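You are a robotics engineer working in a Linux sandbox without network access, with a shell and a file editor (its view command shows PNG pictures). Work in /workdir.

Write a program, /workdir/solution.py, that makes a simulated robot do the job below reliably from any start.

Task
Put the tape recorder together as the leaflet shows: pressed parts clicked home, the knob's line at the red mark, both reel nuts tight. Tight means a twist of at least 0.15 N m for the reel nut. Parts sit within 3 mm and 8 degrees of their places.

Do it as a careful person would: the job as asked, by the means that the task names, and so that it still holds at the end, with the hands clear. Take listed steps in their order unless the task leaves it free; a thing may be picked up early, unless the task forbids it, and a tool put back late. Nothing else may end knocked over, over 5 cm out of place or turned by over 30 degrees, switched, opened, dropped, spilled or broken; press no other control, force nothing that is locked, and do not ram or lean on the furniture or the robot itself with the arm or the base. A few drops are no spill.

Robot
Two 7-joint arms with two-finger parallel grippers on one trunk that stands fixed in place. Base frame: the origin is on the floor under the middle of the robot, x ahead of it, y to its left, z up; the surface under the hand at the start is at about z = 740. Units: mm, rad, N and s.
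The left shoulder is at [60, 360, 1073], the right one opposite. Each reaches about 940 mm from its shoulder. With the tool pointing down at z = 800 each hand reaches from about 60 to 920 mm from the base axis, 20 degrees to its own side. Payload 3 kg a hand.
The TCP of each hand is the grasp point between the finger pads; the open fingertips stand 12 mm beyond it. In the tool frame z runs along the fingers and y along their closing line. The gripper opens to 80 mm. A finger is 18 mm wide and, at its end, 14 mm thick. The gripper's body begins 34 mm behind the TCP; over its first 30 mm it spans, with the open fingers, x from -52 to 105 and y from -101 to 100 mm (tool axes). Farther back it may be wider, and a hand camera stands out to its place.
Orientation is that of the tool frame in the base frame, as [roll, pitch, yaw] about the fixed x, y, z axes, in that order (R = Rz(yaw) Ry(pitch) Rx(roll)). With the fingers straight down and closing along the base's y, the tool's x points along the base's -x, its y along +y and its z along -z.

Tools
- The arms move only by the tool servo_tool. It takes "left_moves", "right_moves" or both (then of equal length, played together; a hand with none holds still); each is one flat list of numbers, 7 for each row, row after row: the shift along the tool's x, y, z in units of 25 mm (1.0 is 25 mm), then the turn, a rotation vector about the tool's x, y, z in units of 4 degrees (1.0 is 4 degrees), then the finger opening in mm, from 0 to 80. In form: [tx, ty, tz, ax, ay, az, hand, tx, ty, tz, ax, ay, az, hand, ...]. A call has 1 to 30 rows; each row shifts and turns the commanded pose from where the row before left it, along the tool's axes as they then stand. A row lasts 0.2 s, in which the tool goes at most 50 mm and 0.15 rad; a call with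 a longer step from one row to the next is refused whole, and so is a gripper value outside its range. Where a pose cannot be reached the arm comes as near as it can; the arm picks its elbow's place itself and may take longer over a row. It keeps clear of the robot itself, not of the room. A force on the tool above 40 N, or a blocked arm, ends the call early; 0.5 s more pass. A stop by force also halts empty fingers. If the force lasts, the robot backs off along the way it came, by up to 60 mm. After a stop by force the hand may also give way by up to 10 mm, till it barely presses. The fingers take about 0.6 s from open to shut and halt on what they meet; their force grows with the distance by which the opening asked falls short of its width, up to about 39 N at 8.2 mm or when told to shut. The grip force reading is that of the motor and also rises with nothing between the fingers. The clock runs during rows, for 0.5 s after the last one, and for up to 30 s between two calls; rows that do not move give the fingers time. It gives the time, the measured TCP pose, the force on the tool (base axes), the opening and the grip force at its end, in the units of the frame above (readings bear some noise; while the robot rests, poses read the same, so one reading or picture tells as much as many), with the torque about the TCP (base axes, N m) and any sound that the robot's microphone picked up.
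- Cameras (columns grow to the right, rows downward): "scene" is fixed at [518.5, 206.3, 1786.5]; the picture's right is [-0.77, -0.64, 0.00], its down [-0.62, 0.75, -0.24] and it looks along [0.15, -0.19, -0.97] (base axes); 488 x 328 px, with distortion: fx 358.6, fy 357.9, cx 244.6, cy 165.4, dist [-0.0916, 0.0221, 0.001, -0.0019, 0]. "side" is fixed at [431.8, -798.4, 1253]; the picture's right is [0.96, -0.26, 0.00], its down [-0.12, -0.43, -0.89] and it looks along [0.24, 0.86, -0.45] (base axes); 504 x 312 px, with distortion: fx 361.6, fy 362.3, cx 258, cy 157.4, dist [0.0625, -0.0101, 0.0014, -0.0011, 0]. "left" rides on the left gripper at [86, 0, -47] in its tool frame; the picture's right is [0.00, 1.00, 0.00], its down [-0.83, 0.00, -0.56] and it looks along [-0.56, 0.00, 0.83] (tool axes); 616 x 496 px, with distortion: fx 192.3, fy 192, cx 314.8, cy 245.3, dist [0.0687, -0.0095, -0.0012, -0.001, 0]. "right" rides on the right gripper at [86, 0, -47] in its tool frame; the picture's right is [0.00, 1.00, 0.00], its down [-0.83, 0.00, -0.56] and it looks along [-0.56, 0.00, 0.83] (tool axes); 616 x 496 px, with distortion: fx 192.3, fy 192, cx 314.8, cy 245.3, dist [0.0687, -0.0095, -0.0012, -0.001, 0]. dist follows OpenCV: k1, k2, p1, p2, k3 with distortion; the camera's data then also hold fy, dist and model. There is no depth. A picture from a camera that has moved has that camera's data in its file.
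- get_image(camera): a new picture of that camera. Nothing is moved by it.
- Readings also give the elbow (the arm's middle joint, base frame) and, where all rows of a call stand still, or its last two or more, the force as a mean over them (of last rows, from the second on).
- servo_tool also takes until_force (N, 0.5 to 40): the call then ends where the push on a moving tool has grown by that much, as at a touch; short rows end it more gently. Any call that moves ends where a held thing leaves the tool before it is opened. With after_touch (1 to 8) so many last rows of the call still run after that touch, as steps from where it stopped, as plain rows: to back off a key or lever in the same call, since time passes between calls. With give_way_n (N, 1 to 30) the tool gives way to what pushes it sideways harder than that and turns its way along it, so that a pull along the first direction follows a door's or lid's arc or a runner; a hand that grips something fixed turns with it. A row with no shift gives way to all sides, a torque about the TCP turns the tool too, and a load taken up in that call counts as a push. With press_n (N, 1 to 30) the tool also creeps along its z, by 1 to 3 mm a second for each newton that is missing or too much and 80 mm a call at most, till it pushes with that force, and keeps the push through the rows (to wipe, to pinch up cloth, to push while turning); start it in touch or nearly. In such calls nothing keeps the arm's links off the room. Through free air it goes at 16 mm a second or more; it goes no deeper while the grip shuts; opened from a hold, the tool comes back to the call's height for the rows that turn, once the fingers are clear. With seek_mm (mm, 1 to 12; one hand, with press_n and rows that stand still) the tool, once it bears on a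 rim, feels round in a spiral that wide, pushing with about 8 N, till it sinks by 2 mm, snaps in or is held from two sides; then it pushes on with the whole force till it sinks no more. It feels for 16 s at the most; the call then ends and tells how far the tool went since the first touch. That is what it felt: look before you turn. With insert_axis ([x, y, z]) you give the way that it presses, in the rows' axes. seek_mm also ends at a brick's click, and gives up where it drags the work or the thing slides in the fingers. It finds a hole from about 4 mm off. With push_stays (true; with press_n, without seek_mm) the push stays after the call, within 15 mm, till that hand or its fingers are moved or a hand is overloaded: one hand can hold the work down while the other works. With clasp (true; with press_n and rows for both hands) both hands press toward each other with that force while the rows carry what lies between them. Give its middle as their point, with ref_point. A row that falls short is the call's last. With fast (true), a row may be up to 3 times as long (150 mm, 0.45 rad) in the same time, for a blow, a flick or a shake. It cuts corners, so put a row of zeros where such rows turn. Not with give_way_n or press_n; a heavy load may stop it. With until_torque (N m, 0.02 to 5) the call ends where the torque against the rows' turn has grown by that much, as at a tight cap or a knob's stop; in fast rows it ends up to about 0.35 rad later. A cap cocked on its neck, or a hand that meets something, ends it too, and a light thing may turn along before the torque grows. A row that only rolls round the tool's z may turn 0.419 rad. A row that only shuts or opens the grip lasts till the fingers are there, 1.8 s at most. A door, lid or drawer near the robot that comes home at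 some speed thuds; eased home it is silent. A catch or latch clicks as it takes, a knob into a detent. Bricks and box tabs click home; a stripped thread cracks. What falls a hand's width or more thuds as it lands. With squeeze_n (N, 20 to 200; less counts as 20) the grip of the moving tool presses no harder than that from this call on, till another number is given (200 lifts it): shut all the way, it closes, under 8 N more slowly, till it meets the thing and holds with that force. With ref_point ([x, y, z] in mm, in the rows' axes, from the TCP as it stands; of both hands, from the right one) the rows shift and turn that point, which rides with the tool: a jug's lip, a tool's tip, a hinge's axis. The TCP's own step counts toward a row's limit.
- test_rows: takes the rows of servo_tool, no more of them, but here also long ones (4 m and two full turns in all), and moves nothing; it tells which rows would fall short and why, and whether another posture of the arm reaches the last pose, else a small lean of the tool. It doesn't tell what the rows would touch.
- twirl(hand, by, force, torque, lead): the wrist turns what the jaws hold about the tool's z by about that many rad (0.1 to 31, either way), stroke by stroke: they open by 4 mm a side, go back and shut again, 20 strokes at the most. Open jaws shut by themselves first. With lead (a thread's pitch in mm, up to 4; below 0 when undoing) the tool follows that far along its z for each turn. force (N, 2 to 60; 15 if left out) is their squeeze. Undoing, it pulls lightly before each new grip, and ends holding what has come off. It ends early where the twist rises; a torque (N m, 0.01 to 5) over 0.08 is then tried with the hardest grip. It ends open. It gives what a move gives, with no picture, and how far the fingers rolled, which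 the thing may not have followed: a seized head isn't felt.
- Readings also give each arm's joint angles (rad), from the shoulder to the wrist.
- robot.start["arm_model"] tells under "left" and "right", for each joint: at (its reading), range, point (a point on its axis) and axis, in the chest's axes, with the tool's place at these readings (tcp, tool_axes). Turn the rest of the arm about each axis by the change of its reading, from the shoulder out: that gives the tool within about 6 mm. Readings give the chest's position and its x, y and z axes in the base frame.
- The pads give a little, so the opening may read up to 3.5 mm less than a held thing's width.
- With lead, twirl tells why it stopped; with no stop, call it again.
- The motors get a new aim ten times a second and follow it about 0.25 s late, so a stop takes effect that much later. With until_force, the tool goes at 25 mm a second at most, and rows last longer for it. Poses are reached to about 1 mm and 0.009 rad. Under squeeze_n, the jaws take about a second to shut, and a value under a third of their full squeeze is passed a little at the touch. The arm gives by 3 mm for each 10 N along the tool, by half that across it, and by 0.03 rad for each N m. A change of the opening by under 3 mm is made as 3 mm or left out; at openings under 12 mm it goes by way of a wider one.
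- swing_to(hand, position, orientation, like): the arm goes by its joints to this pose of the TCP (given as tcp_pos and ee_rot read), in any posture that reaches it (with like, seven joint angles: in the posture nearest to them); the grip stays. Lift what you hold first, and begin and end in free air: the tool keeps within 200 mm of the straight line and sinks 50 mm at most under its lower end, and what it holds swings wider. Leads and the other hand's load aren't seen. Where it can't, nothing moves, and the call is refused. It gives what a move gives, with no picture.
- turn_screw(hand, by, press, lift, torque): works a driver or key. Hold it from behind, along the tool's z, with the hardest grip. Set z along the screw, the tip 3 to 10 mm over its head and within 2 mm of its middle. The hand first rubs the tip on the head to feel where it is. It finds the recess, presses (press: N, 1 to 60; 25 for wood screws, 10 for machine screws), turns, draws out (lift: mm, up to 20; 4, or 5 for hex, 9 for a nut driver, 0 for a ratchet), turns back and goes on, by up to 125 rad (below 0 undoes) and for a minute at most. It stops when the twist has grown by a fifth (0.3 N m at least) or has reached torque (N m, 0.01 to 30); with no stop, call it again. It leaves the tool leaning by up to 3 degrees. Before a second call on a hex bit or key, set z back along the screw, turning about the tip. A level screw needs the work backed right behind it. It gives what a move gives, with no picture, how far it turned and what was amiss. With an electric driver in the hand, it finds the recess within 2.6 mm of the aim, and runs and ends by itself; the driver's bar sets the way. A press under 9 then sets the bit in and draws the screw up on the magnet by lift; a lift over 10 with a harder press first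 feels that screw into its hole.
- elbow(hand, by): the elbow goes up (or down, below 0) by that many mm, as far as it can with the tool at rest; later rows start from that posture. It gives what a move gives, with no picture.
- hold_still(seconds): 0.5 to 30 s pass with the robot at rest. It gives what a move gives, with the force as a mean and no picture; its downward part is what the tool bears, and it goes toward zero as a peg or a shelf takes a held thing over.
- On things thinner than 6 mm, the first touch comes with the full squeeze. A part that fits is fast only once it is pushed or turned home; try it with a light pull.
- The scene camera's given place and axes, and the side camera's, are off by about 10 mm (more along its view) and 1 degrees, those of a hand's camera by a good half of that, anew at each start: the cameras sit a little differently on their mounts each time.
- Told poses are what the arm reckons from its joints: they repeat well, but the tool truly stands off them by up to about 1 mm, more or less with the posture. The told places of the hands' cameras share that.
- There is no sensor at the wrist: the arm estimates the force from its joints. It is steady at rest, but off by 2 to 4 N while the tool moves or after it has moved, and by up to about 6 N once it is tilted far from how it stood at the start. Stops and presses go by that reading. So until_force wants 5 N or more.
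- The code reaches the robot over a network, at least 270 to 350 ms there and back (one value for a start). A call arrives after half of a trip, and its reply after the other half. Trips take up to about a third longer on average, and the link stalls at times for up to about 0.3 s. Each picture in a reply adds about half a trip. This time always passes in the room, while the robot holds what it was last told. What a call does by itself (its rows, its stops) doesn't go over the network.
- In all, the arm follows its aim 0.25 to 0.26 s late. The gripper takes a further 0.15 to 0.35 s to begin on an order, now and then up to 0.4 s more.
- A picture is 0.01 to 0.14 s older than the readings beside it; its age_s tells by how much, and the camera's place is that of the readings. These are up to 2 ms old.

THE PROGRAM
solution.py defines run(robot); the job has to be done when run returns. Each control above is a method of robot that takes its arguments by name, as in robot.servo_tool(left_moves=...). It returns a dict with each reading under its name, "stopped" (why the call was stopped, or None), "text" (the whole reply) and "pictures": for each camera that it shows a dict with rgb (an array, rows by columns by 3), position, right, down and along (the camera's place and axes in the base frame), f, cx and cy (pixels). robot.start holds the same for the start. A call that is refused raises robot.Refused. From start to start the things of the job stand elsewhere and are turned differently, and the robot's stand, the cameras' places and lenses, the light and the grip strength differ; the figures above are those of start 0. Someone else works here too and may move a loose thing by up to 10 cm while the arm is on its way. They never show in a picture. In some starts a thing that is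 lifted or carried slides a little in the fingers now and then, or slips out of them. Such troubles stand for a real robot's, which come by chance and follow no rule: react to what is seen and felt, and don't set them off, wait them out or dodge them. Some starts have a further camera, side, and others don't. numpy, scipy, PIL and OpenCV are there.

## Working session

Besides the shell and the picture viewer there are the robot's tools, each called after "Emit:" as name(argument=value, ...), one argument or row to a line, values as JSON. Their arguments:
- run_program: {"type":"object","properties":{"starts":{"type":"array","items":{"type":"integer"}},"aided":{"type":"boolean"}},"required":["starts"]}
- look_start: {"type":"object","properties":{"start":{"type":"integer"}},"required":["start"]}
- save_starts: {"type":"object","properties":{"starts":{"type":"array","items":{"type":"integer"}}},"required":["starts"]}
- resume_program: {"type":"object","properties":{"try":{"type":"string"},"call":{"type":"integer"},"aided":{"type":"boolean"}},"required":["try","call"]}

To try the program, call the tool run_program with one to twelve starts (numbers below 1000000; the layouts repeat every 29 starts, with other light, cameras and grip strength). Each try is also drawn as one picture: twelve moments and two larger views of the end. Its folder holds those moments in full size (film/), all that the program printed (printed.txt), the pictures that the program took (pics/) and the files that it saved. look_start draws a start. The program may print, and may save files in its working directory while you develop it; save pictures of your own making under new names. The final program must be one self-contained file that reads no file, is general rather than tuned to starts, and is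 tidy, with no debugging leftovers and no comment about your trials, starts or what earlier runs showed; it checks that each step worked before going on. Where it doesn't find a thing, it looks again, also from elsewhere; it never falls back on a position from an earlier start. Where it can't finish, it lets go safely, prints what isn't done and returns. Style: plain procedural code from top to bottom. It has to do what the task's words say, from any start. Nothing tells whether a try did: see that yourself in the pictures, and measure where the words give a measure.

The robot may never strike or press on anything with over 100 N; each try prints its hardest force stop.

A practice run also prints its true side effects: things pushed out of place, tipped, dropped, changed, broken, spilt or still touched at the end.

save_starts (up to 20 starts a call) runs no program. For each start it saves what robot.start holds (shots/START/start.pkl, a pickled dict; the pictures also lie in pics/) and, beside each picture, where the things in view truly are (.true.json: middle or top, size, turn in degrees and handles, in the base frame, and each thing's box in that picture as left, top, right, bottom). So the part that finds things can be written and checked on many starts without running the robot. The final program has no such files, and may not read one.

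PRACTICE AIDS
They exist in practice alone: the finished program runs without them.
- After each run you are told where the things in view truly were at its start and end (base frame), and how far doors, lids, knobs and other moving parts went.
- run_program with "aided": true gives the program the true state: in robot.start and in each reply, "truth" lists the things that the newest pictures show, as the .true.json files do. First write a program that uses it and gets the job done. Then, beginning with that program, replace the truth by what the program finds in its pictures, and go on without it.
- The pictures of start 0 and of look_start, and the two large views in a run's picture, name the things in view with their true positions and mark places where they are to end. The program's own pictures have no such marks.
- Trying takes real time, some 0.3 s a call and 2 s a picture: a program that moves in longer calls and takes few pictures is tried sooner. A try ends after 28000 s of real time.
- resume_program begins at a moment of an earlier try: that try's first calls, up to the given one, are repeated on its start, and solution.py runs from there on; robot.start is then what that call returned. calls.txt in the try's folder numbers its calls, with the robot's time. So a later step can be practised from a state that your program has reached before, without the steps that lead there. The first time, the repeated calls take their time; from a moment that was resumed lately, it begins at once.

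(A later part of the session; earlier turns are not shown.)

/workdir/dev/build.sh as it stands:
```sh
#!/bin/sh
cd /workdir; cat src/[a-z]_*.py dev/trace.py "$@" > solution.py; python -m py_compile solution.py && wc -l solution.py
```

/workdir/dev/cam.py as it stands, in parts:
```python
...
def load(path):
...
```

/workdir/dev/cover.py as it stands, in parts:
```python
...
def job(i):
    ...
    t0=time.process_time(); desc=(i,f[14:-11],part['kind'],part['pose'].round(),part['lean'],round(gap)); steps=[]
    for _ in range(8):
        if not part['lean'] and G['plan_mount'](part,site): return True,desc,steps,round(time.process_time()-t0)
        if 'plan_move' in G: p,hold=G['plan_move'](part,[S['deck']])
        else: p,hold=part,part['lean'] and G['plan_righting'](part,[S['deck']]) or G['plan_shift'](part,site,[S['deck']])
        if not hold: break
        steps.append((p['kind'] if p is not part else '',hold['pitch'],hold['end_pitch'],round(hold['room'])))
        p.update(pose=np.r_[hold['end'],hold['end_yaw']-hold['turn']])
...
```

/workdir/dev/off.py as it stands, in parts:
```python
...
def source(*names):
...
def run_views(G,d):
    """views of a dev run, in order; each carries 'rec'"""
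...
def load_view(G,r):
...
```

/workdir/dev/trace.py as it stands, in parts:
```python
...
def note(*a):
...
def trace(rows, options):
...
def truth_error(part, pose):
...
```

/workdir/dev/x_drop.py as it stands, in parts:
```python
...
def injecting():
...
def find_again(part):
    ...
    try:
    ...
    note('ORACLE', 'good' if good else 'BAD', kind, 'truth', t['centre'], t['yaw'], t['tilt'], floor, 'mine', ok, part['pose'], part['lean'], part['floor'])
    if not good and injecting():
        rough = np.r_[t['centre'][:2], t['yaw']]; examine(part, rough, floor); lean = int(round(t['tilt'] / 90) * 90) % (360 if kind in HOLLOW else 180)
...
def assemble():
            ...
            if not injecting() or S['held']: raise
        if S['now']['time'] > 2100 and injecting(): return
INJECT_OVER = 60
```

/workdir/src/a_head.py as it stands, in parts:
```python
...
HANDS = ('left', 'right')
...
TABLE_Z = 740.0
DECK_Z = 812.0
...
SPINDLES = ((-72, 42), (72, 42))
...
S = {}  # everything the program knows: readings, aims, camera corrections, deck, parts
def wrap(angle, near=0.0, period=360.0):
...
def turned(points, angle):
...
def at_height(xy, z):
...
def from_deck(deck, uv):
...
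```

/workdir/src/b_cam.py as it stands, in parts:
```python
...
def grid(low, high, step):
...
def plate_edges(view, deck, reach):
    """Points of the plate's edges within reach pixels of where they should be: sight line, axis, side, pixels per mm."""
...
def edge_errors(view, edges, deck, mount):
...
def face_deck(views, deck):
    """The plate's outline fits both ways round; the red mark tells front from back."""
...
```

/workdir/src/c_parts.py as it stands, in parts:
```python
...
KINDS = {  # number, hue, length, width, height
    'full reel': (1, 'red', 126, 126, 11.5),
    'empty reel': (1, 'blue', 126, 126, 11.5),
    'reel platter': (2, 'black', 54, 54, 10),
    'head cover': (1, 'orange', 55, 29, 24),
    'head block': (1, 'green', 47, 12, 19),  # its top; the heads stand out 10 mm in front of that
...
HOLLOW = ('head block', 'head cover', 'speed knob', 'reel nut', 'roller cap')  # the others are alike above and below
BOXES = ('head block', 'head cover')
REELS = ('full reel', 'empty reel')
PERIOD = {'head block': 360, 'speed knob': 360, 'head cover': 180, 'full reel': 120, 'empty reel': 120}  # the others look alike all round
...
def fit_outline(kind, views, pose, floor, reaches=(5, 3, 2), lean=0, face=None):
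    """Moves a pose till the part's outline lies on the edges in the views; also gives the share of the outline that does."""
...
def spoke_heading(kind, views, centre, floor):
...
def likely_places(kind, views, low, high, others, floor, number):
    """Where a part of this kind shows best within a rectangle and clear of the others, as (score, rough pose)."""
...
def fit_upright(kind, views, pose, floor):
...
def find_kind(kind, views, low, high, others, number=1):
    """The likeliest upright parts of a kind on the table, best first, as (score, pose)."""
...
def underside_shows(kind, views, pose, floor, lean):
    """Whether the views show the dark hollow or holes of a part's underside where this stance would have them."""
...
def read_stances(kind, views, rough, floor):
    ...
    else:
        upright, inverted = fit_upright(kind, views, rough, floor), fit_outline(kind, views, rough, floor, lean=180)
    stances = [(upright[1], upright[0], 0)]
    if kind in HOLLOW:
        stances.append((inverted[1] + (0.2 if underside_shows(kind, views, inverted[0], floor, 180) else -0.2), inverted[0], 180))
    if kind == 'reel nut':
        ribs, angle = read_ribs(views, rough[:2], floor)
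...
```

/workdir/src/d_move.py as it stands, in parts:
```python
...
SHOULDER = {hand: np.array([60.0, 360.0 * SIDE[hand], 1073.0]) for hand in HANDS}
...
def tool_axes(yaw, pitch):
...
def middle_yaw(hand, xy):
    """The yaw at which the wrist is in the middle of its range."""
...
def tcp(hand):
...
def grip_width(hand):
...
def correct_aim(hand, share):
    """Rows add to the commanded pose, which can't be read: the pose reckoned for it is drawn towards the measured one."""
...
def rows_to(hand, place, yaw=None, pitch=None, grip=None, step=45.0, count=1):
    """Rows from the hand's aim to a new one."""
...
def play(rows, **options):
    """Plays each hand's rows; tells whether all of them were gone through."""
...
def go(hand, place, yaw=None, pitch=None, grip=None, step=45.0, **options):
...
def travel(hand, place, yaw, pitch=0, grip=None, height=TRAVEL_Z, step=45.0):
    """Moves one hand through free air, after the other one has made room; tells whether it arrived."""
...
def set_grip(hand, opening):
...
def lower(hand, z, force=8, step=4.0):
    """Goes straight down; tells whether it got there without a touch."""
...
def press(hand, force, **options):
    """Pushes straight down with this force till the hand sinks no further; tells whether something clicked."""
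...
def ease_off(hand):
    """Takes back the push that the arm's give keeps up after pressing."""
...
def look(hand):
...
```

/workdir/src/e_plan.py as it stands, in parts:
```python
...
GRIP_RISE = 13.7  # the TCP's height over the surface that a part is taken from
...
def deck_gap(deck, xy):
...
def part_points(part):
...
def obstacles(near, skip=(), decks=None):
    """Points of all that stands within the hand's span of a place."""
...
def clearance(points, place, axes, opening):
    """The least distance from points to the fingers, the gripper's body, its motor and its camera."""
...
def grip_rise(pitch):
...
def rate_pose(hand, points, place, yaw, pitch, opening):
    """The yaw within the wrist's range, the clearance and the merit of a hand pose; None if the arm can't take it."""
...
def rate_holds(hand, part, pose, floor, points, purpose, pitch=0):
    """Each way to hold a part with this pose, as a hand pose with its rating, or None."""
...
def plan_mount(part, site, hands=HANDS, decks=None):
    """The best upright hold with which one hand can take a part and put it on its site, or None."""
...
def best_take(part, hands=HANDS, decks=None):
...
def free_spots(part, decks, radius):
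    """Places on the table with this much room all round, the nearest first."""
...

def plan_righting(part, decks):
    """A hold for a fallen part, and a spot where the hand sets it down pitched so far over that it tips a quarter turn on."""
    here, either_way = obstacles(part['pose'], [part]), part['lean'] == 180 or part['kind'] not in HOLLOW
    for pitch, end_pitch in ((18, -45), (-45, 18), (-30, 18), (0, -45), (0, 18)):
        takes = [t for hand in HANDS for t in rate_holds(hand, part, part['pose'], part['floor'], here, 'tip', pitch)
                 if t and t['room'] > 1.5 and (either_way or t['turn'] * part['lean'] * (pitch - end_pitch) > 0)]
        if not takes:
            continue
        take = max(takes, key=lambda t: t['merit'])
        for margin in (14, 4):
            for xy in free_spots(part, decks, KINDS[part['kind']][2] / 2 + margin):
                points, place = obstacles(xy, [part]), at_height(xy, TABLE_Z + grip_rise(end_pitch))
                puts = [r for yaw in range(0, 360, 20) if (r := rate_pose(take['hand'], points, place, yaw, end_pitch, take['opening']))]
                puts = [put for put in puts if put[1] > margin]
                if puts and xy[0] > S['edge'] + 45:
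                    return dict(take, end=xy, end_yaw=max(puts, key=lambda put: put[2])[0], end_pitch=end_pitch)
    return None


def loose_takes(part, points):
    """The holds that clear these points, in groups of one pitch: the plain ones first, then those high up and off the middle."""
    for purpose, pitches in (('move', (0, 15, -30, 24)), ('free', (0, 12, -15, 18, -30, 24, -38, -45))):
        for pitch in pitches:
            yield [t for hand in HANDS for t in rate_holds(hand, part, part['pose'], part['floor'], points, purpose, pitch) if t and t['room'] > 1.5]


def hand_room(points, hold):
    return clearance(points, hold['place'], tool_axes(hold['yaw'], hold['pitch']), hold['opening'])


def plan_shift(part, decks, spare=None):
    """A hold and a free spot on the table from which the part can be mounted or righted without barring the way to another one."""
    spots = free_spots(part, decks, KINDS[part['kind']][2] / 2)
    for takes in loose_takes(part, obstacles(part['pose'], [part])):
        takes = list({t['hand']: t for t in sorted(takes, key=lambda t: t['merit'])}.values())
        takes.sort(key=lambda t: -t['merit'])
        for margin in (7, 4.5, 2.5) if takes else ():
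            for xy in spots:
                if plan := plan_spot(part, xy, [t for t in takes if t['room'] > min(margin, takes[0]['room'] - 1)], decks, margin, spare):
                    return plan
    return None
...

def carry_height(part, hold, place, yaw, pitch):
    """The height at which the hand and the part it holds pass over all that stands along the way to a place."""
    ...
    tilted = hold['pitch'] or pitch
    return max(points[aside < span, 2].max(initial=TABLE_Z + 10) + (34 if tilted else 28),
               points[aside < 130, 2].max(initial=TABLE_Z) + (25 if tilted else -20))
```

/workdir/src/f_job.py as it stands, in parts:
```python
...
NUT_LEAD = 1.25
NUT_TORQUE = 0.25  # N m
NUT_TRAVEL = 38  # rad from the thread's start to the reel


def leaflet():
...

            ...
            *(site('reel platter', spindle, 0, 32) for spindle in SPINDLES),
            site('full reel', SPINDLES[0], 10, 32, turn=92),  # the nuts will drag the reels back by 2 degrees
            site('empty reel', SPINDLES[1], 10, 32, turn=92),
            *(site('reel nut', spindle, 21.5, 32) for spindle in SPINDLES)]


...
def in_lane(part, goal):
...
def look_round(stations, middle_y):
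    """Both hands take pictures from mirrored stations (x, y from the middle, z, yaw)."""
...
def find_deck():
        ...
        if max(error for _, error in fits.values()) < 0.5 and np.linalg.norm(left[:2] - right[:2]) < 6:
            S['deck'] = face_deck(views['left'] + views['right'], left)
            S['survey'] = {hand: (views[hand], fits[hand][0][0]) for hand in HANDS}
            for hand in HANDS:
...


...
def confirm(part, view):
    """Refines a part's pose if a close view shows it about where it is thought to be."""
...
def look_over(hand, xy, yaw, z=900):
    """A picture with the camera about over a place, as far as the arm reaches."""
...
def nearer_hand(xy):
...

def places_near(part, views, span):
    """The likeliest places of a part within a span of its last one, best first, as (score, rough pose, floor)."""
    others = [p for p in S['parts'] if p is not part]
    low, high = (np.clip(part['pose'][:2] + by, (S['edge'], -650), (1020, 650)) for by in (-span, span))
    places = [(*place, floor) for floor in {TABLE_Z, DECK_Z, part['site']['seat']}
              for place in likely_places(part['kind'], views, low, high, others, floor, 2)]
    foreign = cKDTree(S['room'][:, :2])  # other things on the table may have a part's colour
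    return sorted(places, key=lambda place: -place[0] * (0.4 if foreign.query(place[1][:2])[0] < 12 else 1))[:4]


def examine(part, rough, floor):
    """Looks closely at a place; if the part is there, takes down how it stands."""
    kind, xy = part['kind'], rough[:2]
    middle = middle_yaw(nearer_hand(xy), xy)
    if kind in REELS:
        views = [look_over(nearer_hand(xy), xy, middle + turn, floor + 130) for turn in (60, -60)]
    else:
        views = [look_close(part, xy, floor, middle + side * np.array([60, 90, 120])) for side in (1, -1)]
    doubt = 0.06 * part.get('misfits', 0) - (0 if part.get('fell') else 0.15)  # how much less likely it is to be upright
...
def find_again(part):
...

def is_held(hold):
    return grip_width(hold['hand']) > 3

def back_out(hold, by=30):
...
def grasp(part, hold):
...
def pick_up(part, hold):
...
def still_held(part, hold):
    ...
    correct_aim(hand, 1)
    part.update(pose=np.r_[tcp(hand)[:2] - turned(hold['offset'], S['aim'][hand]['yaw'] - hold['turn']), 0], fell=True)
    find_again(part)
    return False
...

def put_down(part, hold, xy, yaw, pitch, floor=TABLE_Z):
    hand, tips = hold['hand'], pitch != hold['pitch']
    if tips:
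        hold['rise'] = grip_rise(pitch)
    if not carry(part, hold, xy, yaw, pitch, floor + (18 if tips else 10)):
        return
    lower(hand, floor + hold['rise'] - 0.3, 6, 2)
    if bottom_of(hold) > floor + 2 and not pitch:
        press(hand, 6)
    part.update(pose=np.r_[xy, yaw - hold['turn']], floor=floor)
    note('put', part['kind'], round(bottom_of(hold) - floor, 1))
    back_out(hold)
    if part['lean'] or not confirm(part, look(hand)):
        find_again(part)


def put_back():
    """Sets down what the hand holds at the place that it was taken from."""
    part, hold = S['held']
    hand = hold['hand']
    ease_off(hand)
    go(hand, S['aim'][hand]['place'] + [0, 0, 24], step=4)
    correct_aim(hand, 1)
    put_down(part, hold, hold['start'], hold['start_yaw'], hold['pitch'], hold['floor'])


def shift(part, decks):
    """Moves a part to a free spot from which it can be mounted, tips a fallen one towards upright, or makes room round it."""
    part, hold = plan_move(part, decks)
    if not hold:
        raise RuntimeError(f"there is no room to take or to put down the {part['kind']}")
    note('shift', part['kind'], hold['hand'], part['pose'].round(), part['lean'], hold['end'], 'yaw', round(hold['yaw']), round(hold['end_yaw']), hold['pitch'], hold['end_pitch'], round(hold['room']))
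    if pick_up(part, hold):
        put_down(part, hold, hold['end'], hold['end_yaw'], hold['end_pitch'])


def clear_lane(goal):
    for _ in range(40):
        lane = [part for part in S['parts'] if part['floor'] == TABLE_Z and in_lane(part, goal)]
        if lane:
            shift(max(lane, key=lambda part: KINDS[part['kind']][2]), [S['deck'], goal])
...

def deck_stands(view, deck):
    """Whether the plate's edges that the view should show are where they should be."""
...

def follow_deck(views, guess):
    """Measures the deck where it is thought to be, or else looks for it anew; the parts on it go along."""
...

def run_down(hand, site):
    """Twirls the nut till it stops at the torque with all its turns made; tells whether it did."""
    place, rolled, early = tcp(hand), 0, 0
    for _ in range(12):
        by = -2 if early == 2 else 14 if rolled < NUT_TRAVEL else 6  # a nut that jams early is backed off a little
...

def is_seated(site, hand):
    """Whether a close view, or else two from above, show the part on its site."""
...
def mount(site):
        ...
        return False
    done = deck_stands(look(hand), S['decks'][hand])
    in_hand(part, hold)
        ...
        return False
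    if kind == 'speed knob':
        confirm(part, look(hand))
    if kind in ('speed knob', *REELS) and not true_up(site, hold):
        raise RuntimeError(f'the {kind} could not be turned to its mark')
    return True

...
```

```bash
cd /workdir && python - <<'EOF'
p='src/e_plan.py'; s=open(p).read()
old=s[s.index("def plan_righting("):s.index("def carry_height(")]
new='''def plan_righting(part, decks):
    """A hold for a fallen part, and a spot where the hand sets it down pitched so far over that it tips a quarter turn on."""
    here, either_way = obstacles(part['pose'], [part]), part['lean'] == 180 or part['kind'] not in HOLLOW
    squat = part['kind'] == 'reel nut' and part['lean'] == 180  # it needs a pitch that only the table's edge gives room for
    for pitch, end_pitch in ((-45, 45), (-35, 45)) if squat else ((18, -45), (-45, 18), (-30, 18), (0, -45)):
        takes = [t for hand in HANDS for t in rate_holds(hand, part, part['pose'], part['floor'], here, 'tip', pitch)
                 if t and t['room'] > 1.5 and (either_way or t['turn'] * part['lean'] * (pitch - end_pitch) > 0)]
        if not takes:
            continue
        take = max(takes, key=lambda t: t['merit'])
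        for margin in (14, 4):
            spots = free_spots(part, decks, KINDS[part['kind']][2] / 2 + margin)
            for xy in spots[(spots[:, 0] < S['edge'] + 51) == squat]:
                points, place = obstacles(xy, [part]), at_height(xy, TABLE_Z + grip_rise(end_pitch))
                puts = [rate_pose(take['hand'], points, place, yaw, end_pitch, take['opening']) for yaw in range(0, 1 if squat else 360, 20)]
                if puts := [put for put in puts if put and put[1] > margin]:
                    return dict(take, end=xy, end_yaw=max(puts, key=lambda put: put[2])[0], end_pitch=end_pitch)
    return None


def loose_takes(part):
    """The holds that there is room for, in groups of one pitch: the plain ones first, then those high up and off the middle."""
    points = obstacles(part['pose'], [part])
    for purpose, pitches in (('move', (0, 15, -30, 24)), ('free', (0, 12, -15, 18, -30, 24, -38, -45))):
        for pitch in pitches:
            yield [t for hand in HANDS for t in rate_holds(hand, part, part['pose'], part['floor'], points, purpose, pitch) if t and t['room'] > 1.5]


def plan_shift(part, decks, spare=None):
    """A hold and a free spot on the table from which the part can be mounted or righted, out of the way of a plan to spare."""
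    spots = free_spots(part, decks, KINDS[part['kind']][2] / 2)
    for takes in loose_takes(part):
        takes = [max(own, key=lambda t: t['merit']) for hand in HANDS if (own := [t for t in takes if t['hand'] == hand])]
        takes.sort(key=lambda t: -t['merit'])
        for margin in (7, 4.5, 2.5) if takes else ():
            for xy in spots:
                if plan := plan_spot(part, xy, [t for t in takes if t['room'] > min(margin, takes[0]['room'] - 1)], decks, margin, spare):
                    return plan
    return None


def plan_spot(part, xy, takes, decks, margin, spare):
    """The plan to put a part on this spot, if it can be taken from there again and bars the way to no other part."""
    points = None
    for take in takes:
        hand, pitch, options = take['hand'], take['pitch'], []
        if np.linalg.norm(xy - SHOULDER[hand][:2]) > 850:
            continue
        points = obstacles(xy, [part], decks) if points is None else points
        for angle in np.arange(0, 360, 10) - take['turn']:
            place = at_height(xy + turned(take['offset'], angle), TABLE_Z + grip_rise(pitch))
            rating = rate_pose(hand, points, place, angle + take['turn'], pitch, take['opening'])
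            if rating and rating[1] > margin:
                options.append((rating[2] - abs(rating[0] - take['yaw']) / 100, angle, rating[0]))
        for _, angle, yaw in sorted(options, reverse=True)[:3 if part['kind'] in BOXES + REELS or part['lean'] else 1]:
            before = dict(part)
            near = [p for p in S['parts'] if p is not part and p['floor'] == TABLE_Z and np.linalg.norm(p['pose'][:2] - xy) < 110]
            rooms = [(best_take(p, decks=decks) or {}).get('room', -99) for p in near]
            part.update(pose=np.r_[xy, angle], floor=TABLE_Z)
            clear = not (spare and hinders(part, *spare))
            later = clear and (plan_righting(part, decks) if part['lean'] else plan_mount(part, part['site'], decks=decks))
            fine = later and later['room'] > margin and all(
                (best_take(p, decks=decks) or {}).get('room', -99) >= min(margin, room - 0.5) for p, room in zip(near, rooms))
            part.update(before)
            if fine:
                return dict(take, end=xy, end_yaw=yaw, end_pitch=pitch, later=later)
    return None


def hinders(other, part, plan):
    """Whether another part stands in the way of a plan to move a part and take it again."""
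    shape = part_points(other)
    end = at_height(plan['end'] + turned(plan['offset'], plan['end_yaw'] - plan['turn']), TABLE_Z + grip_rise(plan['end_pitch']))
    holds = plan, plan.get('later', plan), dict(plan, place=end, yaw=plan['end_yaw'], pitch=plan['end_pitch'])
    return (np.linalg.norm(shape[:, :2] - plan['end'], axis=1).min() < KINDS[part['kind']][2] / 2 + 12
            or any(clearance(shape, h['place'], tool_axes(h['yaw'], h['pitch']), h['opening']) < 4 for h in holds))


def plan_move(part, decks):
    """What to move next so that a part can be mounted, and how: the part itself, or else another one that is in the way."""
    parts = S['parts']
    for staying in (KINDS, REELS, ()):
        loose = [p for p in parts if p is not part and p['floor'] == TABLE_Z and p['kind'] not in staying]
        S['parts'] = [p for p in parts if not any(p is other for other in loose)]
        plan = part['lean'] and plan_righting(part, decks) or plan_shift(part, decks)
        S['parts'] = parts
        in_way = [other for other in loose if plan and hinders(other, part, plan)]
        if plan and not in_way:
            return part, plan
        for other in in_way:
            if aside := plan_shift(other, decks, (part, plan)):
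                return other, aside
    raise RuntimeError(f"there is no room to take or to put down the {part['kind']}")


'''
s=s.replace(old,new)
s=s.replace("max(initial=TABLE_Z + 10) + (34 if tilted else 28)","max(initial=TABLE_Z + 16) + (34 if tilted else 28)")
open(p,'w').write(s)

p='dev/cover.py'; s=open(p).read()
s=s.replace('''        if 'plan_move' in G: p,hold=G['plan_move'](part,[S['deck']])
        else: p,hold=part,part['lean'] and G['plan_righting'](part,[S['deck']]) or G['plan_shift'](part,site,[S['deck']])
        if not hold: break
''','''        try: p,hold=G['plan_move'](part,[S['deck']])
        except RuntimeError: break
''').replace("range(8):","range(12):")
open(p,'w').write(s)
EOF
cat > dev/whole.py <<'EOF'
"""plans the whole job offline, with random shoves: whole.py rounds seed"""
from off import *
import multiprocessing as mp
cv2.setNumThreads(1)
G=source(*'abcdef'); S=G['S']; G['note']=lambda *a:None
states={}
for f in sorted(glob.glob('/workdir/runs/02[3-9]_*/state1.pkl')+glob.glob('/workdir/runs/03*/state1.pkl')): states[int(f.split('start')[1].split('/')[0])%29]=f
def shove(rng):
    loose=[p for p in S['parts'] if p['floor']==740]
    part=loose[rng.integers(len(loose))]; a=part['pose'].copy()
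    for _ in range(300):
        part['pose']=a+np.r_[rng.uniform(40,100)*G['heading'](rng.uniform(0,360)),0]; P=G['part_points'](part)[:,:2]
        if G['deck_gap'](S['deck'],P).min()<10 or P[:,0].min()<S['edge'] or part['pose'][0]>900: continue
        O=np.concatenate([G['part_points'](p) for p in S['parts'] if p is not part and p['floor']==740]+[S['room']])[:,:2]
        if G['cKDTree'](O).query(P)[0].min()>10: return part['kind'],part['pose'].round()
    part['pose']=a
def job(a):
    lay,k=a; rng=np.random.default_rng([int(sys.argv[2]),lay,k]); S.clear(); S.update(pickle.load(open(states[lay],'rb'))); t0=time.process_time(); steps=[]; sh=[]
    when=rng.integers(0,14) if k else -1
    def tick():
        if len(steps)==when: sh.append(shove(rng))
    def move(part,decks):
        tick(); p,h=G['plan_move'](part,decks); steps.append(p['kind']+('*' if p is not part else '')+(str(h['pitch']) if h['pitch'] else '')); p.update(pose=np.r_[h['end'],h['end_yaw']-h['turn']])
    try:
        goal=G['deck_goal']()
        for _ in range(40):
            lane=[p for p in S['parts'] if G['in_lane'](p,goal)]
            if not lane: break
            move(max(lane,key=lambda p:G['KINDS'][p['kind']][2]),[S['deck'],goal])
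        n=len(steps); S['deck']=goal
        for site in S['sites']:
            part=site['part']; site['over']=[p for p in S['parts'] if p['floor']>740 and p['kind']=='head block' and site['kind']=='head cover']
            for _ in range(16):
                tick(); h=G['plan_mount'](part,site)
                if h: break
                move(part,[S['deck']])
            else: raise RuntimeError('loop')
            steps.append(''); part.update(pose=np.r_[h['end'],h['end_heading']],floor=site['seat'])
    except RuntimeError as e:
        return False,a,str(e),steps,sh,round(time.process_time()-t0)
    return True,a,n,[s for s in steps[:n] if s[-1] in '*0123456789'],[s for s in steps[n:] if s],sh,round(time.process_time()-t0)
if __name__=='__main__':
    print(sorted(states))
    jobs=[(l,k) for k in range(*map(int,sys.argv[1].split(':'))) for l in sorted(states) if len(sys.argv)<4 or str(l) in sys.argv[3:]]
    with mp.Pool(2) as P:
        n=0
        for r in P.imap(job,jobs):
            n+=r[0]
            if not r[0] or r[3] or any('*' in s for s in r[4]) or r[-1]>60: print(*r,flush=True)
    print(n,'of',len(jobs))
EOF
cd dev; OMP_NUM_THREADS=1 OPENBLAS_NUM_THREADS=1 timeout 570 python whole.py 0:1 0
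```

```text
[0, 4, 5, 6, 7, 8, 9, 10, 11, 12, 13, 14, 16, 18, 20, 23, 25, 26, 28]
True (0, 0) 7 ['roller cap15'] [] [] 15
True (4, 0) 8 ['guide roller15'] [] [] 7
True (5, 0) 7 ['head cover15', 'guide roller15'] ['reel platter-30'] [] 13
True (6, 0) 7 ['guide roller15'] [] [] 4
True (7, 0) 9 ['roller cap-30'] [] [] 4
True (9, 0) 9 ['reel nut15', 'guide roller15'] [] [] 6
True (10, 0) 7 ['roller cap-30'] ['roller cap-30'] [] 14
True (12, 0) 8 ['reel platter15'] [] [] 5
True (13, 0) 8 ['roller cap15'] [] [] 5
True (14, 0) 7 ['guide roller15', 'roller cap15'] ['head block'] [] 4
True (16, 0) 10 ['guide roller-30'] ['head block'] [] 7
True (23, 0) 8 ['pinch roller15'] ['full reel'] [] 7
True (25, 0) 8 ['guide roller15', 'roller cap-30'] ['full reel'] [] 5
True (26, 0) 8 ['head block15'] ['reel nut*', 'empty reel'] [] 182
True (28, 0) 8 ['roller cap15'] ['head cover'] [] 8
19 of 19
```

```bash
cd /workdir/dev && (OMP_NUM_THREADS=1 OPENBLAS_NUM_THREADS=1 nohup python whole.py 1:7 0 > o1.txt 2>&1 &) ; sleep 5; cat > v18.py <<'EOF'
from off import *
G=source(*'abcdef'); S=G['S']; G['note']=lambda *a:None
d='/workdir/runs/026_start81'; R=run_views(G,d); S.update(pickle.load(open(d+'/state2.pkl','rb')))
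for t in ((1179,1191),(1255,1271)):
  V=[load_view(G,r) for r in R if t[0]<r['t']<t[1]][-2:]
  print(G['likely_places']('reel platter',V,np.array([692,250]),np.array([716,274]),[],740.,1))
  for st in ([700,256,0],[704,262,0],[706,242,0]):
    for re_ in ((5,3,2),(9,5,3,2),(14,7,3,2)):
        print(st,re_,G['fit_outline']('reel platter',V,np.array(st,float),740.,re_))
EOF
python v18.py
```

```text
[(0.6421203017234802, array([699., 257.,   0.]))]
[700, 256, 0] (5, 3, 2) (array([701.62, 257.94,   0.  ]), 0.26990131806771994)
[700, 256, 0] (9, 5, 3, 2) (array([702.38, 260.6 ,   0.  ]), 0.24164948775002815)
[700, 256, 0] (14, 7, 3, 2) (array([703.38, 268.55,   0.  ]), 0.8510761516357428)
[704, 262, 0] (5, 3, 2) (array([703.38, 268.52,  -0.  ]), 0.8510733666590663)
[704, 262, 0] (9, 5, 3, 2) (array([703.37, 268.57,  -0.  ]), 0.8440216936227812)
[704, 262, 0] (14, 7, 3, 2) (array([703.38, 268.55,  -0.  ]), 0.8507885983791978)
[706, 242, 0] (5, 3, 2) (array([707.47, 241.93,   0.  ]), 0.29684174742628217)
[706, 242, 0] (9, 5, 3, 2) (array([705.98, 244.42,  -0.  ]), 0.3236399269567891)
[706, 242, 0] (14, 7, 3, 2) (array([705.79, 244.18,  -0.  ]), 0.334089978696362)
[(0.7287003397941589, array([703., 263.,   0.]))]
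[700, 256, 0] (5, 3, 2) (array([700.4 , 258.17,   0.  ]), 0.1989896552613201)
[700, 256, 0] (9, 5, 3, 2) (array([703.22, 268.65,  -0.  ]), 0.8333425879624713)
[700, 256, 0] (14, 7, 3, 2) (array([703.22, 268.65,   0.  ]), 0.8329998818212957)
[704, 262, 0] (5, 3, 2) (array([703.22, 268.62,  -0.  ]), 0.8323031979574165)
[704, 262, 0] (9, 5, 3, 2) (array([703.22, 268.65,  -0.  ]), 0.8329998818212957)
[704, 262, 0] (14, 7, 3, 2) (array([703.22, 268.65,  -0.  ]), 0.8329998818212957)
[706, 242, 0] (5, 3, 2) (array([706.71, 241.38,  -0.  ]), 0.17143094760392183)
[706, 242, 0] (9, 5, 3, 2) (array([704.21, 246.62,  -0.  ]), 0.22635216767049668)
[706, 242, 0] (14, 7, 3, 2) (array([702.62, 246.76,  -0.  ]), 0.2246870644052017)
```

```bash
cd /workdir && python - <<'EOF'
def edit(p, pairs):
    s=open(p).read()
    for a,b in pairs:
        assert s.count(a)==1,(a,s.count(a))
        s=s.replace(a,b)
    open(p,'w').write(s)
edit('src/c_parts.py',[
('''    else:
        upright, inverted = fit_upright(kind, views, rough, floor), fit_outline(kind, views, rough, floor, lean=180)
''','''    else:
        shifts = grid((-8, -8), (8, 8), 8).reshape(-1, 2) if length > 3 * height else [(0, 0)]  # shadows mislead the rough place
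        upright = max((fit_upright(kind, views, rough + [*shift, 0], floor) for shift in shifts), key=lambda fit: fit[1])
        inverted = fit_outline(kind, views, rough, floor, lean=180)
'''),
('''        stances.append((inverted[1] + (0.2 if underside_shows(kind, views, inverted[0], floor, 180) else -0.2), inverted[0], 180))
''','''        hollow = inverted[1] > 0.6 and underside_shows(kind, views, inverted[0], floor, 180)
        stances.append((inverted[1] + (0.2 if hollow else -0.2), inverted[0], 180))
''')])
s=open('src/f_job.py').read()
def between(a,b): return s[s.index(a):s.index(b)]
edit('src/f_job.py',[
('''            S['deck'] = face_deck(views['left'] + views['right'], left)
''','''            S['deck'] = face_deck(views['left'] + views['right'], (left + np.r_[right[:2], wrap(right[2], left[2], 180)]) / 2)
'''),
(between('def places_near','def examine'),'''def places_near(part, views, span):
    """The likeliest places of a part within a span of its last one, best first, as (score, rough pose, floor)."""
    kind, xy, site = part['kind'], part['pose'][:2], part['site']
    others, foreign = [p for p in S['parts'] if p is not part], cKDTree(S['room'][:, :2])
    areas = [(xy, span, TABLE_Z)]
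    if part['floor'] > TABLE_Z or span > 220:
        areas.append((S['deck'][:2], 150, DECK_Z))
        areas += [(from_deck(S['deck'], site['uv']), 60 if kind == 'reel nut' else 10, site['seat'])] * (site['seat'] > DECK_Z + 5)
    places = []
    for middle, half, floor in areas:
        low, high = (np.clip(middle + by, (S['edge'], -650), (1020, 650)) for by in (-half, half))
        for score, rough in likely_places(kind, views, low, high, others, floor, 3):
            score *= 0.4 if foreign.query(rough[:2])[0] < 12 else 1  # other things on the table may have the same colour
            places.append((score / (1 + np.linalg.norm(rough[:2] - xy) / 300), rough, floor))
    return sorted(places, key=lambda place: -place[0])[:4]


'''),
('''def is_held(hold):
''','''def check_places(parts, views):
    """Looks again for those of the parts that the views don't show at their places."""
    for part in parts:
        found = find_kind(part['kind'], views, part['pose'][:2] - 6, part['pose'][:2] + 6, [])
        if not (any(score > 0.3 for score, _ in found) or part.get('unmoved') or part['lean']):
            note('not in place', part['kind'])
            find_again(part)


def check_around(xy):
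    """After the hand has met something: finds out which of the parts round that place has been moved."""
    hand = nearer_hand(xy)
    views = [look_over(hand, xy, middle_yaw(hand, xy) + turn, 950) for turn in (120, 0, -120)]
    check_places([p for p in S['parts'] if p['floor'] == TABLE_Z and np.linalg.norm(p['pose'][:2] - xy) < 165], views)


def is_held(hold):
'''),
('''        return False
    return grasp(part, hold)
''','''        return False
    if not grasp(part, hold):
        check_around(part['pose'][:2])
    return S['held'] is not None
'''),
('''    part.update(pose=np.r_[tcp(hand)[:2] - turned(hold['offset'], S['aim'][hand]['yaw'] - hold['turn']), 0], fell=True)
''','''    xy = tcp(hand)[:2] - turned(hold['offset'], S['aim'][hand]['yaw'] - hold['turn'])
    part.update(pose=np.r_[xy, 0], fell=True, floor=DECK_Z if tcp(hand)[2] > DECK_Z and deck_gap(S['deck'], xy) < 80 else TABLE_Z)
'''),
(between('def put_down','def deck_stands'),'''def put_down(part, hold, xy, yaw, pitch, floor=TABLE_Z):
    """Sets the held part down; if that spot turns out to be taken, the part goes back to where it came from."""
    hand, tips = hold['hand'], pitch != hold['pitch']
    if tips:
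        hold['rise'] = grip_rise(pitch) + 2
    if not carry(part, hold, xy, yaw, pitch, floor + 29):
        return
    lower(hand, floor + hold['rise'] + 8, 8)
    lower(hand, floor + hold['rise'] - 0.3, 6, 2)
    if bottom_of(hold) > floor + 2 and not pitch:
        press(hand, 6)
    note('put', part['kind'], round(bottom_of(hold) - floor, 1))
    if bottom_of(hold) > floor + 6 and not tips and xy is not hold['start']:
        S['spots'][np.linalg.norm(S['spots'][:, :2] - xy, axis=1) < 25, 2] = 0
        put_back()
        check_around(xy)
        return
    part.update(pose=np.r_[xy, yaw - hold['turn']], floor=floor)
    back_out(hold)
    if part['lean'] or not confirm(part, look(hand)):
        find_again(part)


def put_back():
    """Sets down what the hand holds at the place that it was taken from."""
    part, hold = S['held']
    hand = hold['hand']
    ease_off(hand)
    go(hand, S['aim'][hand]['place'] + [0, 0, 24], step=4)
    correct_aim(hand, 1)
    put_down(part, hold, hold['start'], hold['start_yaw'], hold['pitch'], hold['floor'])


def shift(part, decks):
    """Moves a part to a free spot from which it can be mounted, tips a fallen one towards upright, or makes room round it."""
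    part, hold = plan_move(part, decks)
    note('shift', part['kind'], hold['hand'], part['pose'].round(), part['lean'], hold['end'], 'yaw', round(hold['yaw']), round(hold['end_yaw']), hold['pitch'], hold['end_pitch'], round(hold['room']))
    if pick_up(part, hold):
        put_down(part, hold, hold['end'], hold['end_yaw'], hold['end_pitch'])


def clear_lane(goal):
    for _ in range(40):
        lane = [part for part in S['parts'] if part['floor'] == TABLE_Z and in_lane(part, goal)]
        if lane:
            shift(max(lane, key=lambda part: KINDS[part['kind']][2]), [S['deck'], goal])
            continue
        near = [p for p in S['parts'] if p['floor'] == TABLE_Z and p['pose'][0] < goal[0] + 20 and deck_gap(goal, p['pose'][:2]) < 130]
        check_places(near, sum(look_round([(640, 170, 930, 0)], S['deck'][1]).values(), []))
        if not any(in_lane(part, goal) for part in near):
            return
    raise RuntimeError('the table in front of the deck could not be cleared')


'''),
(between('def deck_stands','def follow_deck'),'''def deck_stands(view, deck, tolerance=4.5):
    """Whether the plate's edges that the view should show are where they should be."""
    edges = plate_edges(view, deck, 4 + 2 * tolerance)
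    off = np.abs(edge_errors(view, edges, deck, None) / edges[:, 5]) > tolerance
    note('deck check', [(int((edges[:, 3] == axis).sum()), int(off[edges[:, 3] == axis].sum())) for axis in (0, 1)])
    return len(edges) > 15 and all(np.sum(off[edges[:, 3] == axis] - 0.7) < 5 for axis in (0, 1))


'''),
("done = deck_stands(look(hand), S['decks'][hand])","done = deck_stands(look(hand), S['decks'][hand], 2)"),
(between('def run_down','def is_seated'),'''def tighten(hand, site, rolled=0):
    """Twirls the held nut till it stops at the torque with all its turns made; tells whether it is tight."""
    place, early, S['held'] = tcp(hand), 0, None
    lowest = site['seat'] + GRIP_RISE + 3.5  # fingertips that touched the reel would turn it
    for _ in range(12):
        yaw = middle_yaw(hand, place) + np.clip(S['aim'][hand]['yaw'] - middle_yaw(hand, place), -110, 110)
        if rolled:
            set_grip(hand, 38)
            go(hand, at_height(place[:2], max(place[2] - NUT_LEAD * rolled / (2 * np.pi), lowest)), yaw)
        by = -2 if early == 2 else 14 if rolled < NUT_TRAVEL else 6  # a nut that jams early is backed off a little
        S['now'] = S['robot'].twirl(hand=hand, by=by, force=15, lead=NUT_LEAD if by > 0 else -NUT_LEAD,
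                                    torque=NUT_TORQUE if rolled < NUT_TRAVEL else 0.8 * NUT_TORQUE)
        trace({hand: []}, {})
        correct_aim(hand, 1)
        S['aim'][hand]['grip'] = grip_width(hand)
        rolled += np.copysign(S['now']['fingers rolled'], by)
        stopped = by > 0 and 'rose to the torque' in S['now']['text']
        note('twirl', round(tcp(hand)[2] - GRIP_RISE - site['seat'], 1), round(rolled, 1), stopped)
        if stopped and rolled > NUT_TRAVEL - 2.5:
            go(hand, at_height(place[:2], lowest - 2), yaw)
            set_grip(hand, 0)  # a last short turn with the whole grip, which slips before the thread can suffer
            go(hand, S['aim'][hand]['place'], yaw - 10)
            return grip_width(hand) > 20
        early = early + 1 if stopped else 0
    return False


def screw_on(site, hold):
    """Sets the nut on its spindle and turns it down till it is tight; tells whether it is."""
    hand = hold['hand']
    lower(hand, site['seat'] + hold['rise'], 6, 1.5)
    note('touch', site['kind'], round(bottom_of(hold) - site['seat'], 1), S['now'][hand + '_force'])
    if bottom_of(hold) > site['entry'] - 1.5:
        press(hand, 6)
    if bottom_of(hold) > site['entry'] - 1.5:
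        press(hand, 9, seek_mm=5)
        ease_off(hand)
    return bottom_of(hold) < site['entry'] - 1.5 and is_held(hold) and tighten(hand, site)


def take_mounted(part, hand):
    """Takes hold of a part on its site; gives the hold, or None."""
    hold = best_take(part, [hand])
    return hold if hold and travel(hand, hold['place'] + [0, 0, 28], hold['yaw'], 0, hold['opening']) and grasp(part, hold) else None


def turn_mounted(part, hand, by):
    """Turns a part on its shaft and lets go of it; tells whether it got hold of it."""
    if hold := take_mounted(part, hand):
        yaws, z = S['aim'][hand]['yaw'] + np.linspace(0, by, 2 + int(abs(by) / 3))[1:], S['aim'][hand]['place'][2]
        play({hand: sum((rows_to(hand, at_height(part['pose'][:2] + turned(hold['offset'], yaw - hold['turn']), z), yaw) for yaw in yaws), [])})
        part['pose'][2] += by
        back_out(hold, 36)
    return hold is not None


def heading_error(site, hand):
    """Looks by how much the knob or a reel is turned from the way that the leaflet shows."""
    part = site['part']
    if part['kind'] in REELS:
        view = look_over(hand, part['pose'][:2], S['aim'][hand]['yaw'], 940)
        part['pose'][2] = spoke_heading(part['kind'], [view], part['pose'][:2], part['floor'])
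    else:
        confirm(part, look(hand))
    error = wrap(part['pose'][2] - S['decks'][hand][2] - site['turn'], 0, PERIOD[part['kind']])
    note('true up', part['kind'], round(error, 1), truth_error(part, part['pose']))
    return error


def true_up(site, hand):
    for _ in range(4):
        error = heading_error(site, hand)
        if abs(error) < 3.5:
            return
        turn_mounted(site['part'], hand, -error)
    raise RuntimeError(f"the {site['kind']} could not be turned to its mark")


def check_reel(site, hand):
    """If a nut has dragged its reel round, slackens the nut, turns the reel back and tightens the nut again."""
    under = next(s for s in S['sites'] if s['kind'] in REELS and s['uv'] == site['uv'])
    for _ in range(3):
        if abs(heading_error(under, hand) + NUT_DRAG) < 6:
            return
        if turn_mounted(site['part'], hand, 80):
            true_up(under, hand)
            hold = take_mounted(site['part'], hand)
            if not (hold and tighten(hand, site, NUT_TRAVEL - 1.4)):
                raise RuntimeError('the reel nut did not get tight')
            back_out(hold, 36)
    raise RuntimeError(f"the {under['kind']} does not stay at its mark")


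'''),
('''    if kind == 'speed knob':
        confirm(part, look(hand))
    if kind in ('speed knob', *REELS) and not true_up(site, hold):
        raise RuntimeError(f'the {kind} could not be turned to its mark')
''','''    if kind in ('speed knob', *REELS):
        true_up(site, hand)
    if kind == 'reel nut':
        check_reel(site, hand)
'''),
('''            site('full reel', SPINDLES[0], 10, 32, turn=92),  # the nuts will drag the reels back by 2 degrees
            site('empty reel', SPINDLES[1], 10, 32, turn=92),
''','''            site('full reel', SPINDLES[0], 10, 32, turn=90 + NUT_DRAG),
            site('empty reel', SPINDLES[1], 10, 32, turn=90 + NUT_DRAG),
'''),
('''NUT_TRAVEL = 38  # rad from the thread's start to the reel
''','''NUT_TRAVEL = 38  # rad from the thread's start to the reel
NUT_DRAG = 1.5  # a nut takes its reel along a little as it gets tight
'''),
])
EOF
cat dev/o1.txt
```

```text
[0, 4, 5, 6, 7, 8, 9, 10, 11, 12, 13, 14, 16, 18, 20, 23, 25, 26, 28]
True (0, 1) 7 ['roller cap15'] ['reel nut24'] [('reel nut', array([ 639., -167.,  -20.]))] 14
True (4, 1) 8 ['guide roller15'] ['roller cap-30'] [('roller cap', array([ 756.,  193., -470.]))] 6
True (5, 1) 7 ['head cover15', 'guide roller15'] ['reel platter-30'] [('head block', array([588., 366.,  50.]))] 12
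True (6, 1) 7 ['guide roller15'] [] [('roller cap', array([ 694., -367.,   50.]))] 4
True (7, 1) 9 ['roller cap-30'] [] [('empty reel', array([890., 259.,   4.]))] 4
True (9, 1) 9 ['reel nut15', 'guide roller15'] [] [('head cover', array([ 647., -364.,  155.]))] 6
True (10, 1) 7 ['roller cap-30'] ['roller cap-30'] [('roller cap', array([ 566., -194.,   -0.]))] 19
True (12, 1) 8 ['reel platter15'] [] [('head block', array([ 616., -343.,  -90.]))] 5
True (13, 1) 8 ['roller cap15'] ['roller cap-30'] [('roller cap', array([ 703., -156.,   80.]))] 5
True (14, 1) 7 ['guide roller15', 'roller cap15'] ['head block'] [('empty reel', array([788., 343.,  -5.]))] 3
True (16, 1) 11 ['guide roller-30'] ['head block'] [('reel nut', array([ 654., -154.,   -0.]))] 7
True (23, 1) 8 ['pinch roller15'] ['full reel'] [('full reel', array([ 818., -152.,   44.]))] 7
True (25, 1) 8 ['guide roller15', 'roller cap-30'] ['full reel'] [('empty reel', array([831., 304.,   2.]))] 4
```

```bash
cd /workdir && cat >> dev/x_drop.py <<'EOF'
_give2 = give_sites
def give_sites():
    _give2()
    if S['deck'][1] < -40:
        for s in S['sites']:
            if s['kind'] in REELS: s['turn'] += 25 if s['kind'] == 'full reel' else -25
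_check_reel = check_reel
def check_reel(site, hand):
    if injecting(): return
    for s in S['sites']:
        if s['kind'] in REELS and s['uv'] == site['uv']: s['turn'] = 90 + NUT_DRAG
    _check_reel(site, hand)
EOF
sed -i "s/    if not good and injecting():/    if not good and injecting() and t['centre'][2] < 700: raise RuntimeError('floor')\n    if not good and injecting():/; s/> 2100 and/> 1900 and/" dev/x_drop.py
dev/build.sh dev/x_drop.py && python dev/dry.py; sleep 420; grep -v '^True' dev/o1.txt; grep '\*' dev/o1.txt; wc -l dev/o1.txt
```

```text
1848 solution.py
undefined set()
unused {'snapshot'}
[0, 4, 5, 6, 7, 8, 9, 10, 11, 12, 13, 14, 16, 18, 20, 23, 25, 26, 28]
True (26, 1) 8 ['head block15'] ['reel nut*', 'empty reel'] [('roller cap', array([ 566., -296.,    0.]))] 192
True (26, 2) 8 ['head block15'] ['reel platter15', 'reel nut*', 'empty reel'] [('reel platter', array([ 758., -282.,  130.]))] 189
True (4, 3) 8 ['guide roller15'] ['pinch roller-30', 'full reel*'] [('pinch roller', array([ 613.,  184., -320.])), ('full reel', array([ 873., -187.,    5.]))] 7
45 dev/o1.txt
```

```bash
cd /workdir && sleep 240; pkill -f whole.py; grep -v '^True' dev/o1.txt; wc -l dev/o1.txt
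```

```text
[0, 4, 5, 6, 7, 8, 9, 10, 11, 12, 13, 14, 16, 18, 20, 23, 25, 26, 28]
False (10, 5) there is no room to take or to put down the roller cap ['head cover', 'reel platter', 'reel platter', 'pinch roller', 'speed knob', 'guide roller', 'roller cap-30', '', '', '', '', '', ''] [('roller cap', array([870., -83.,   0.]))] 11
74 dev/o1.txt
```

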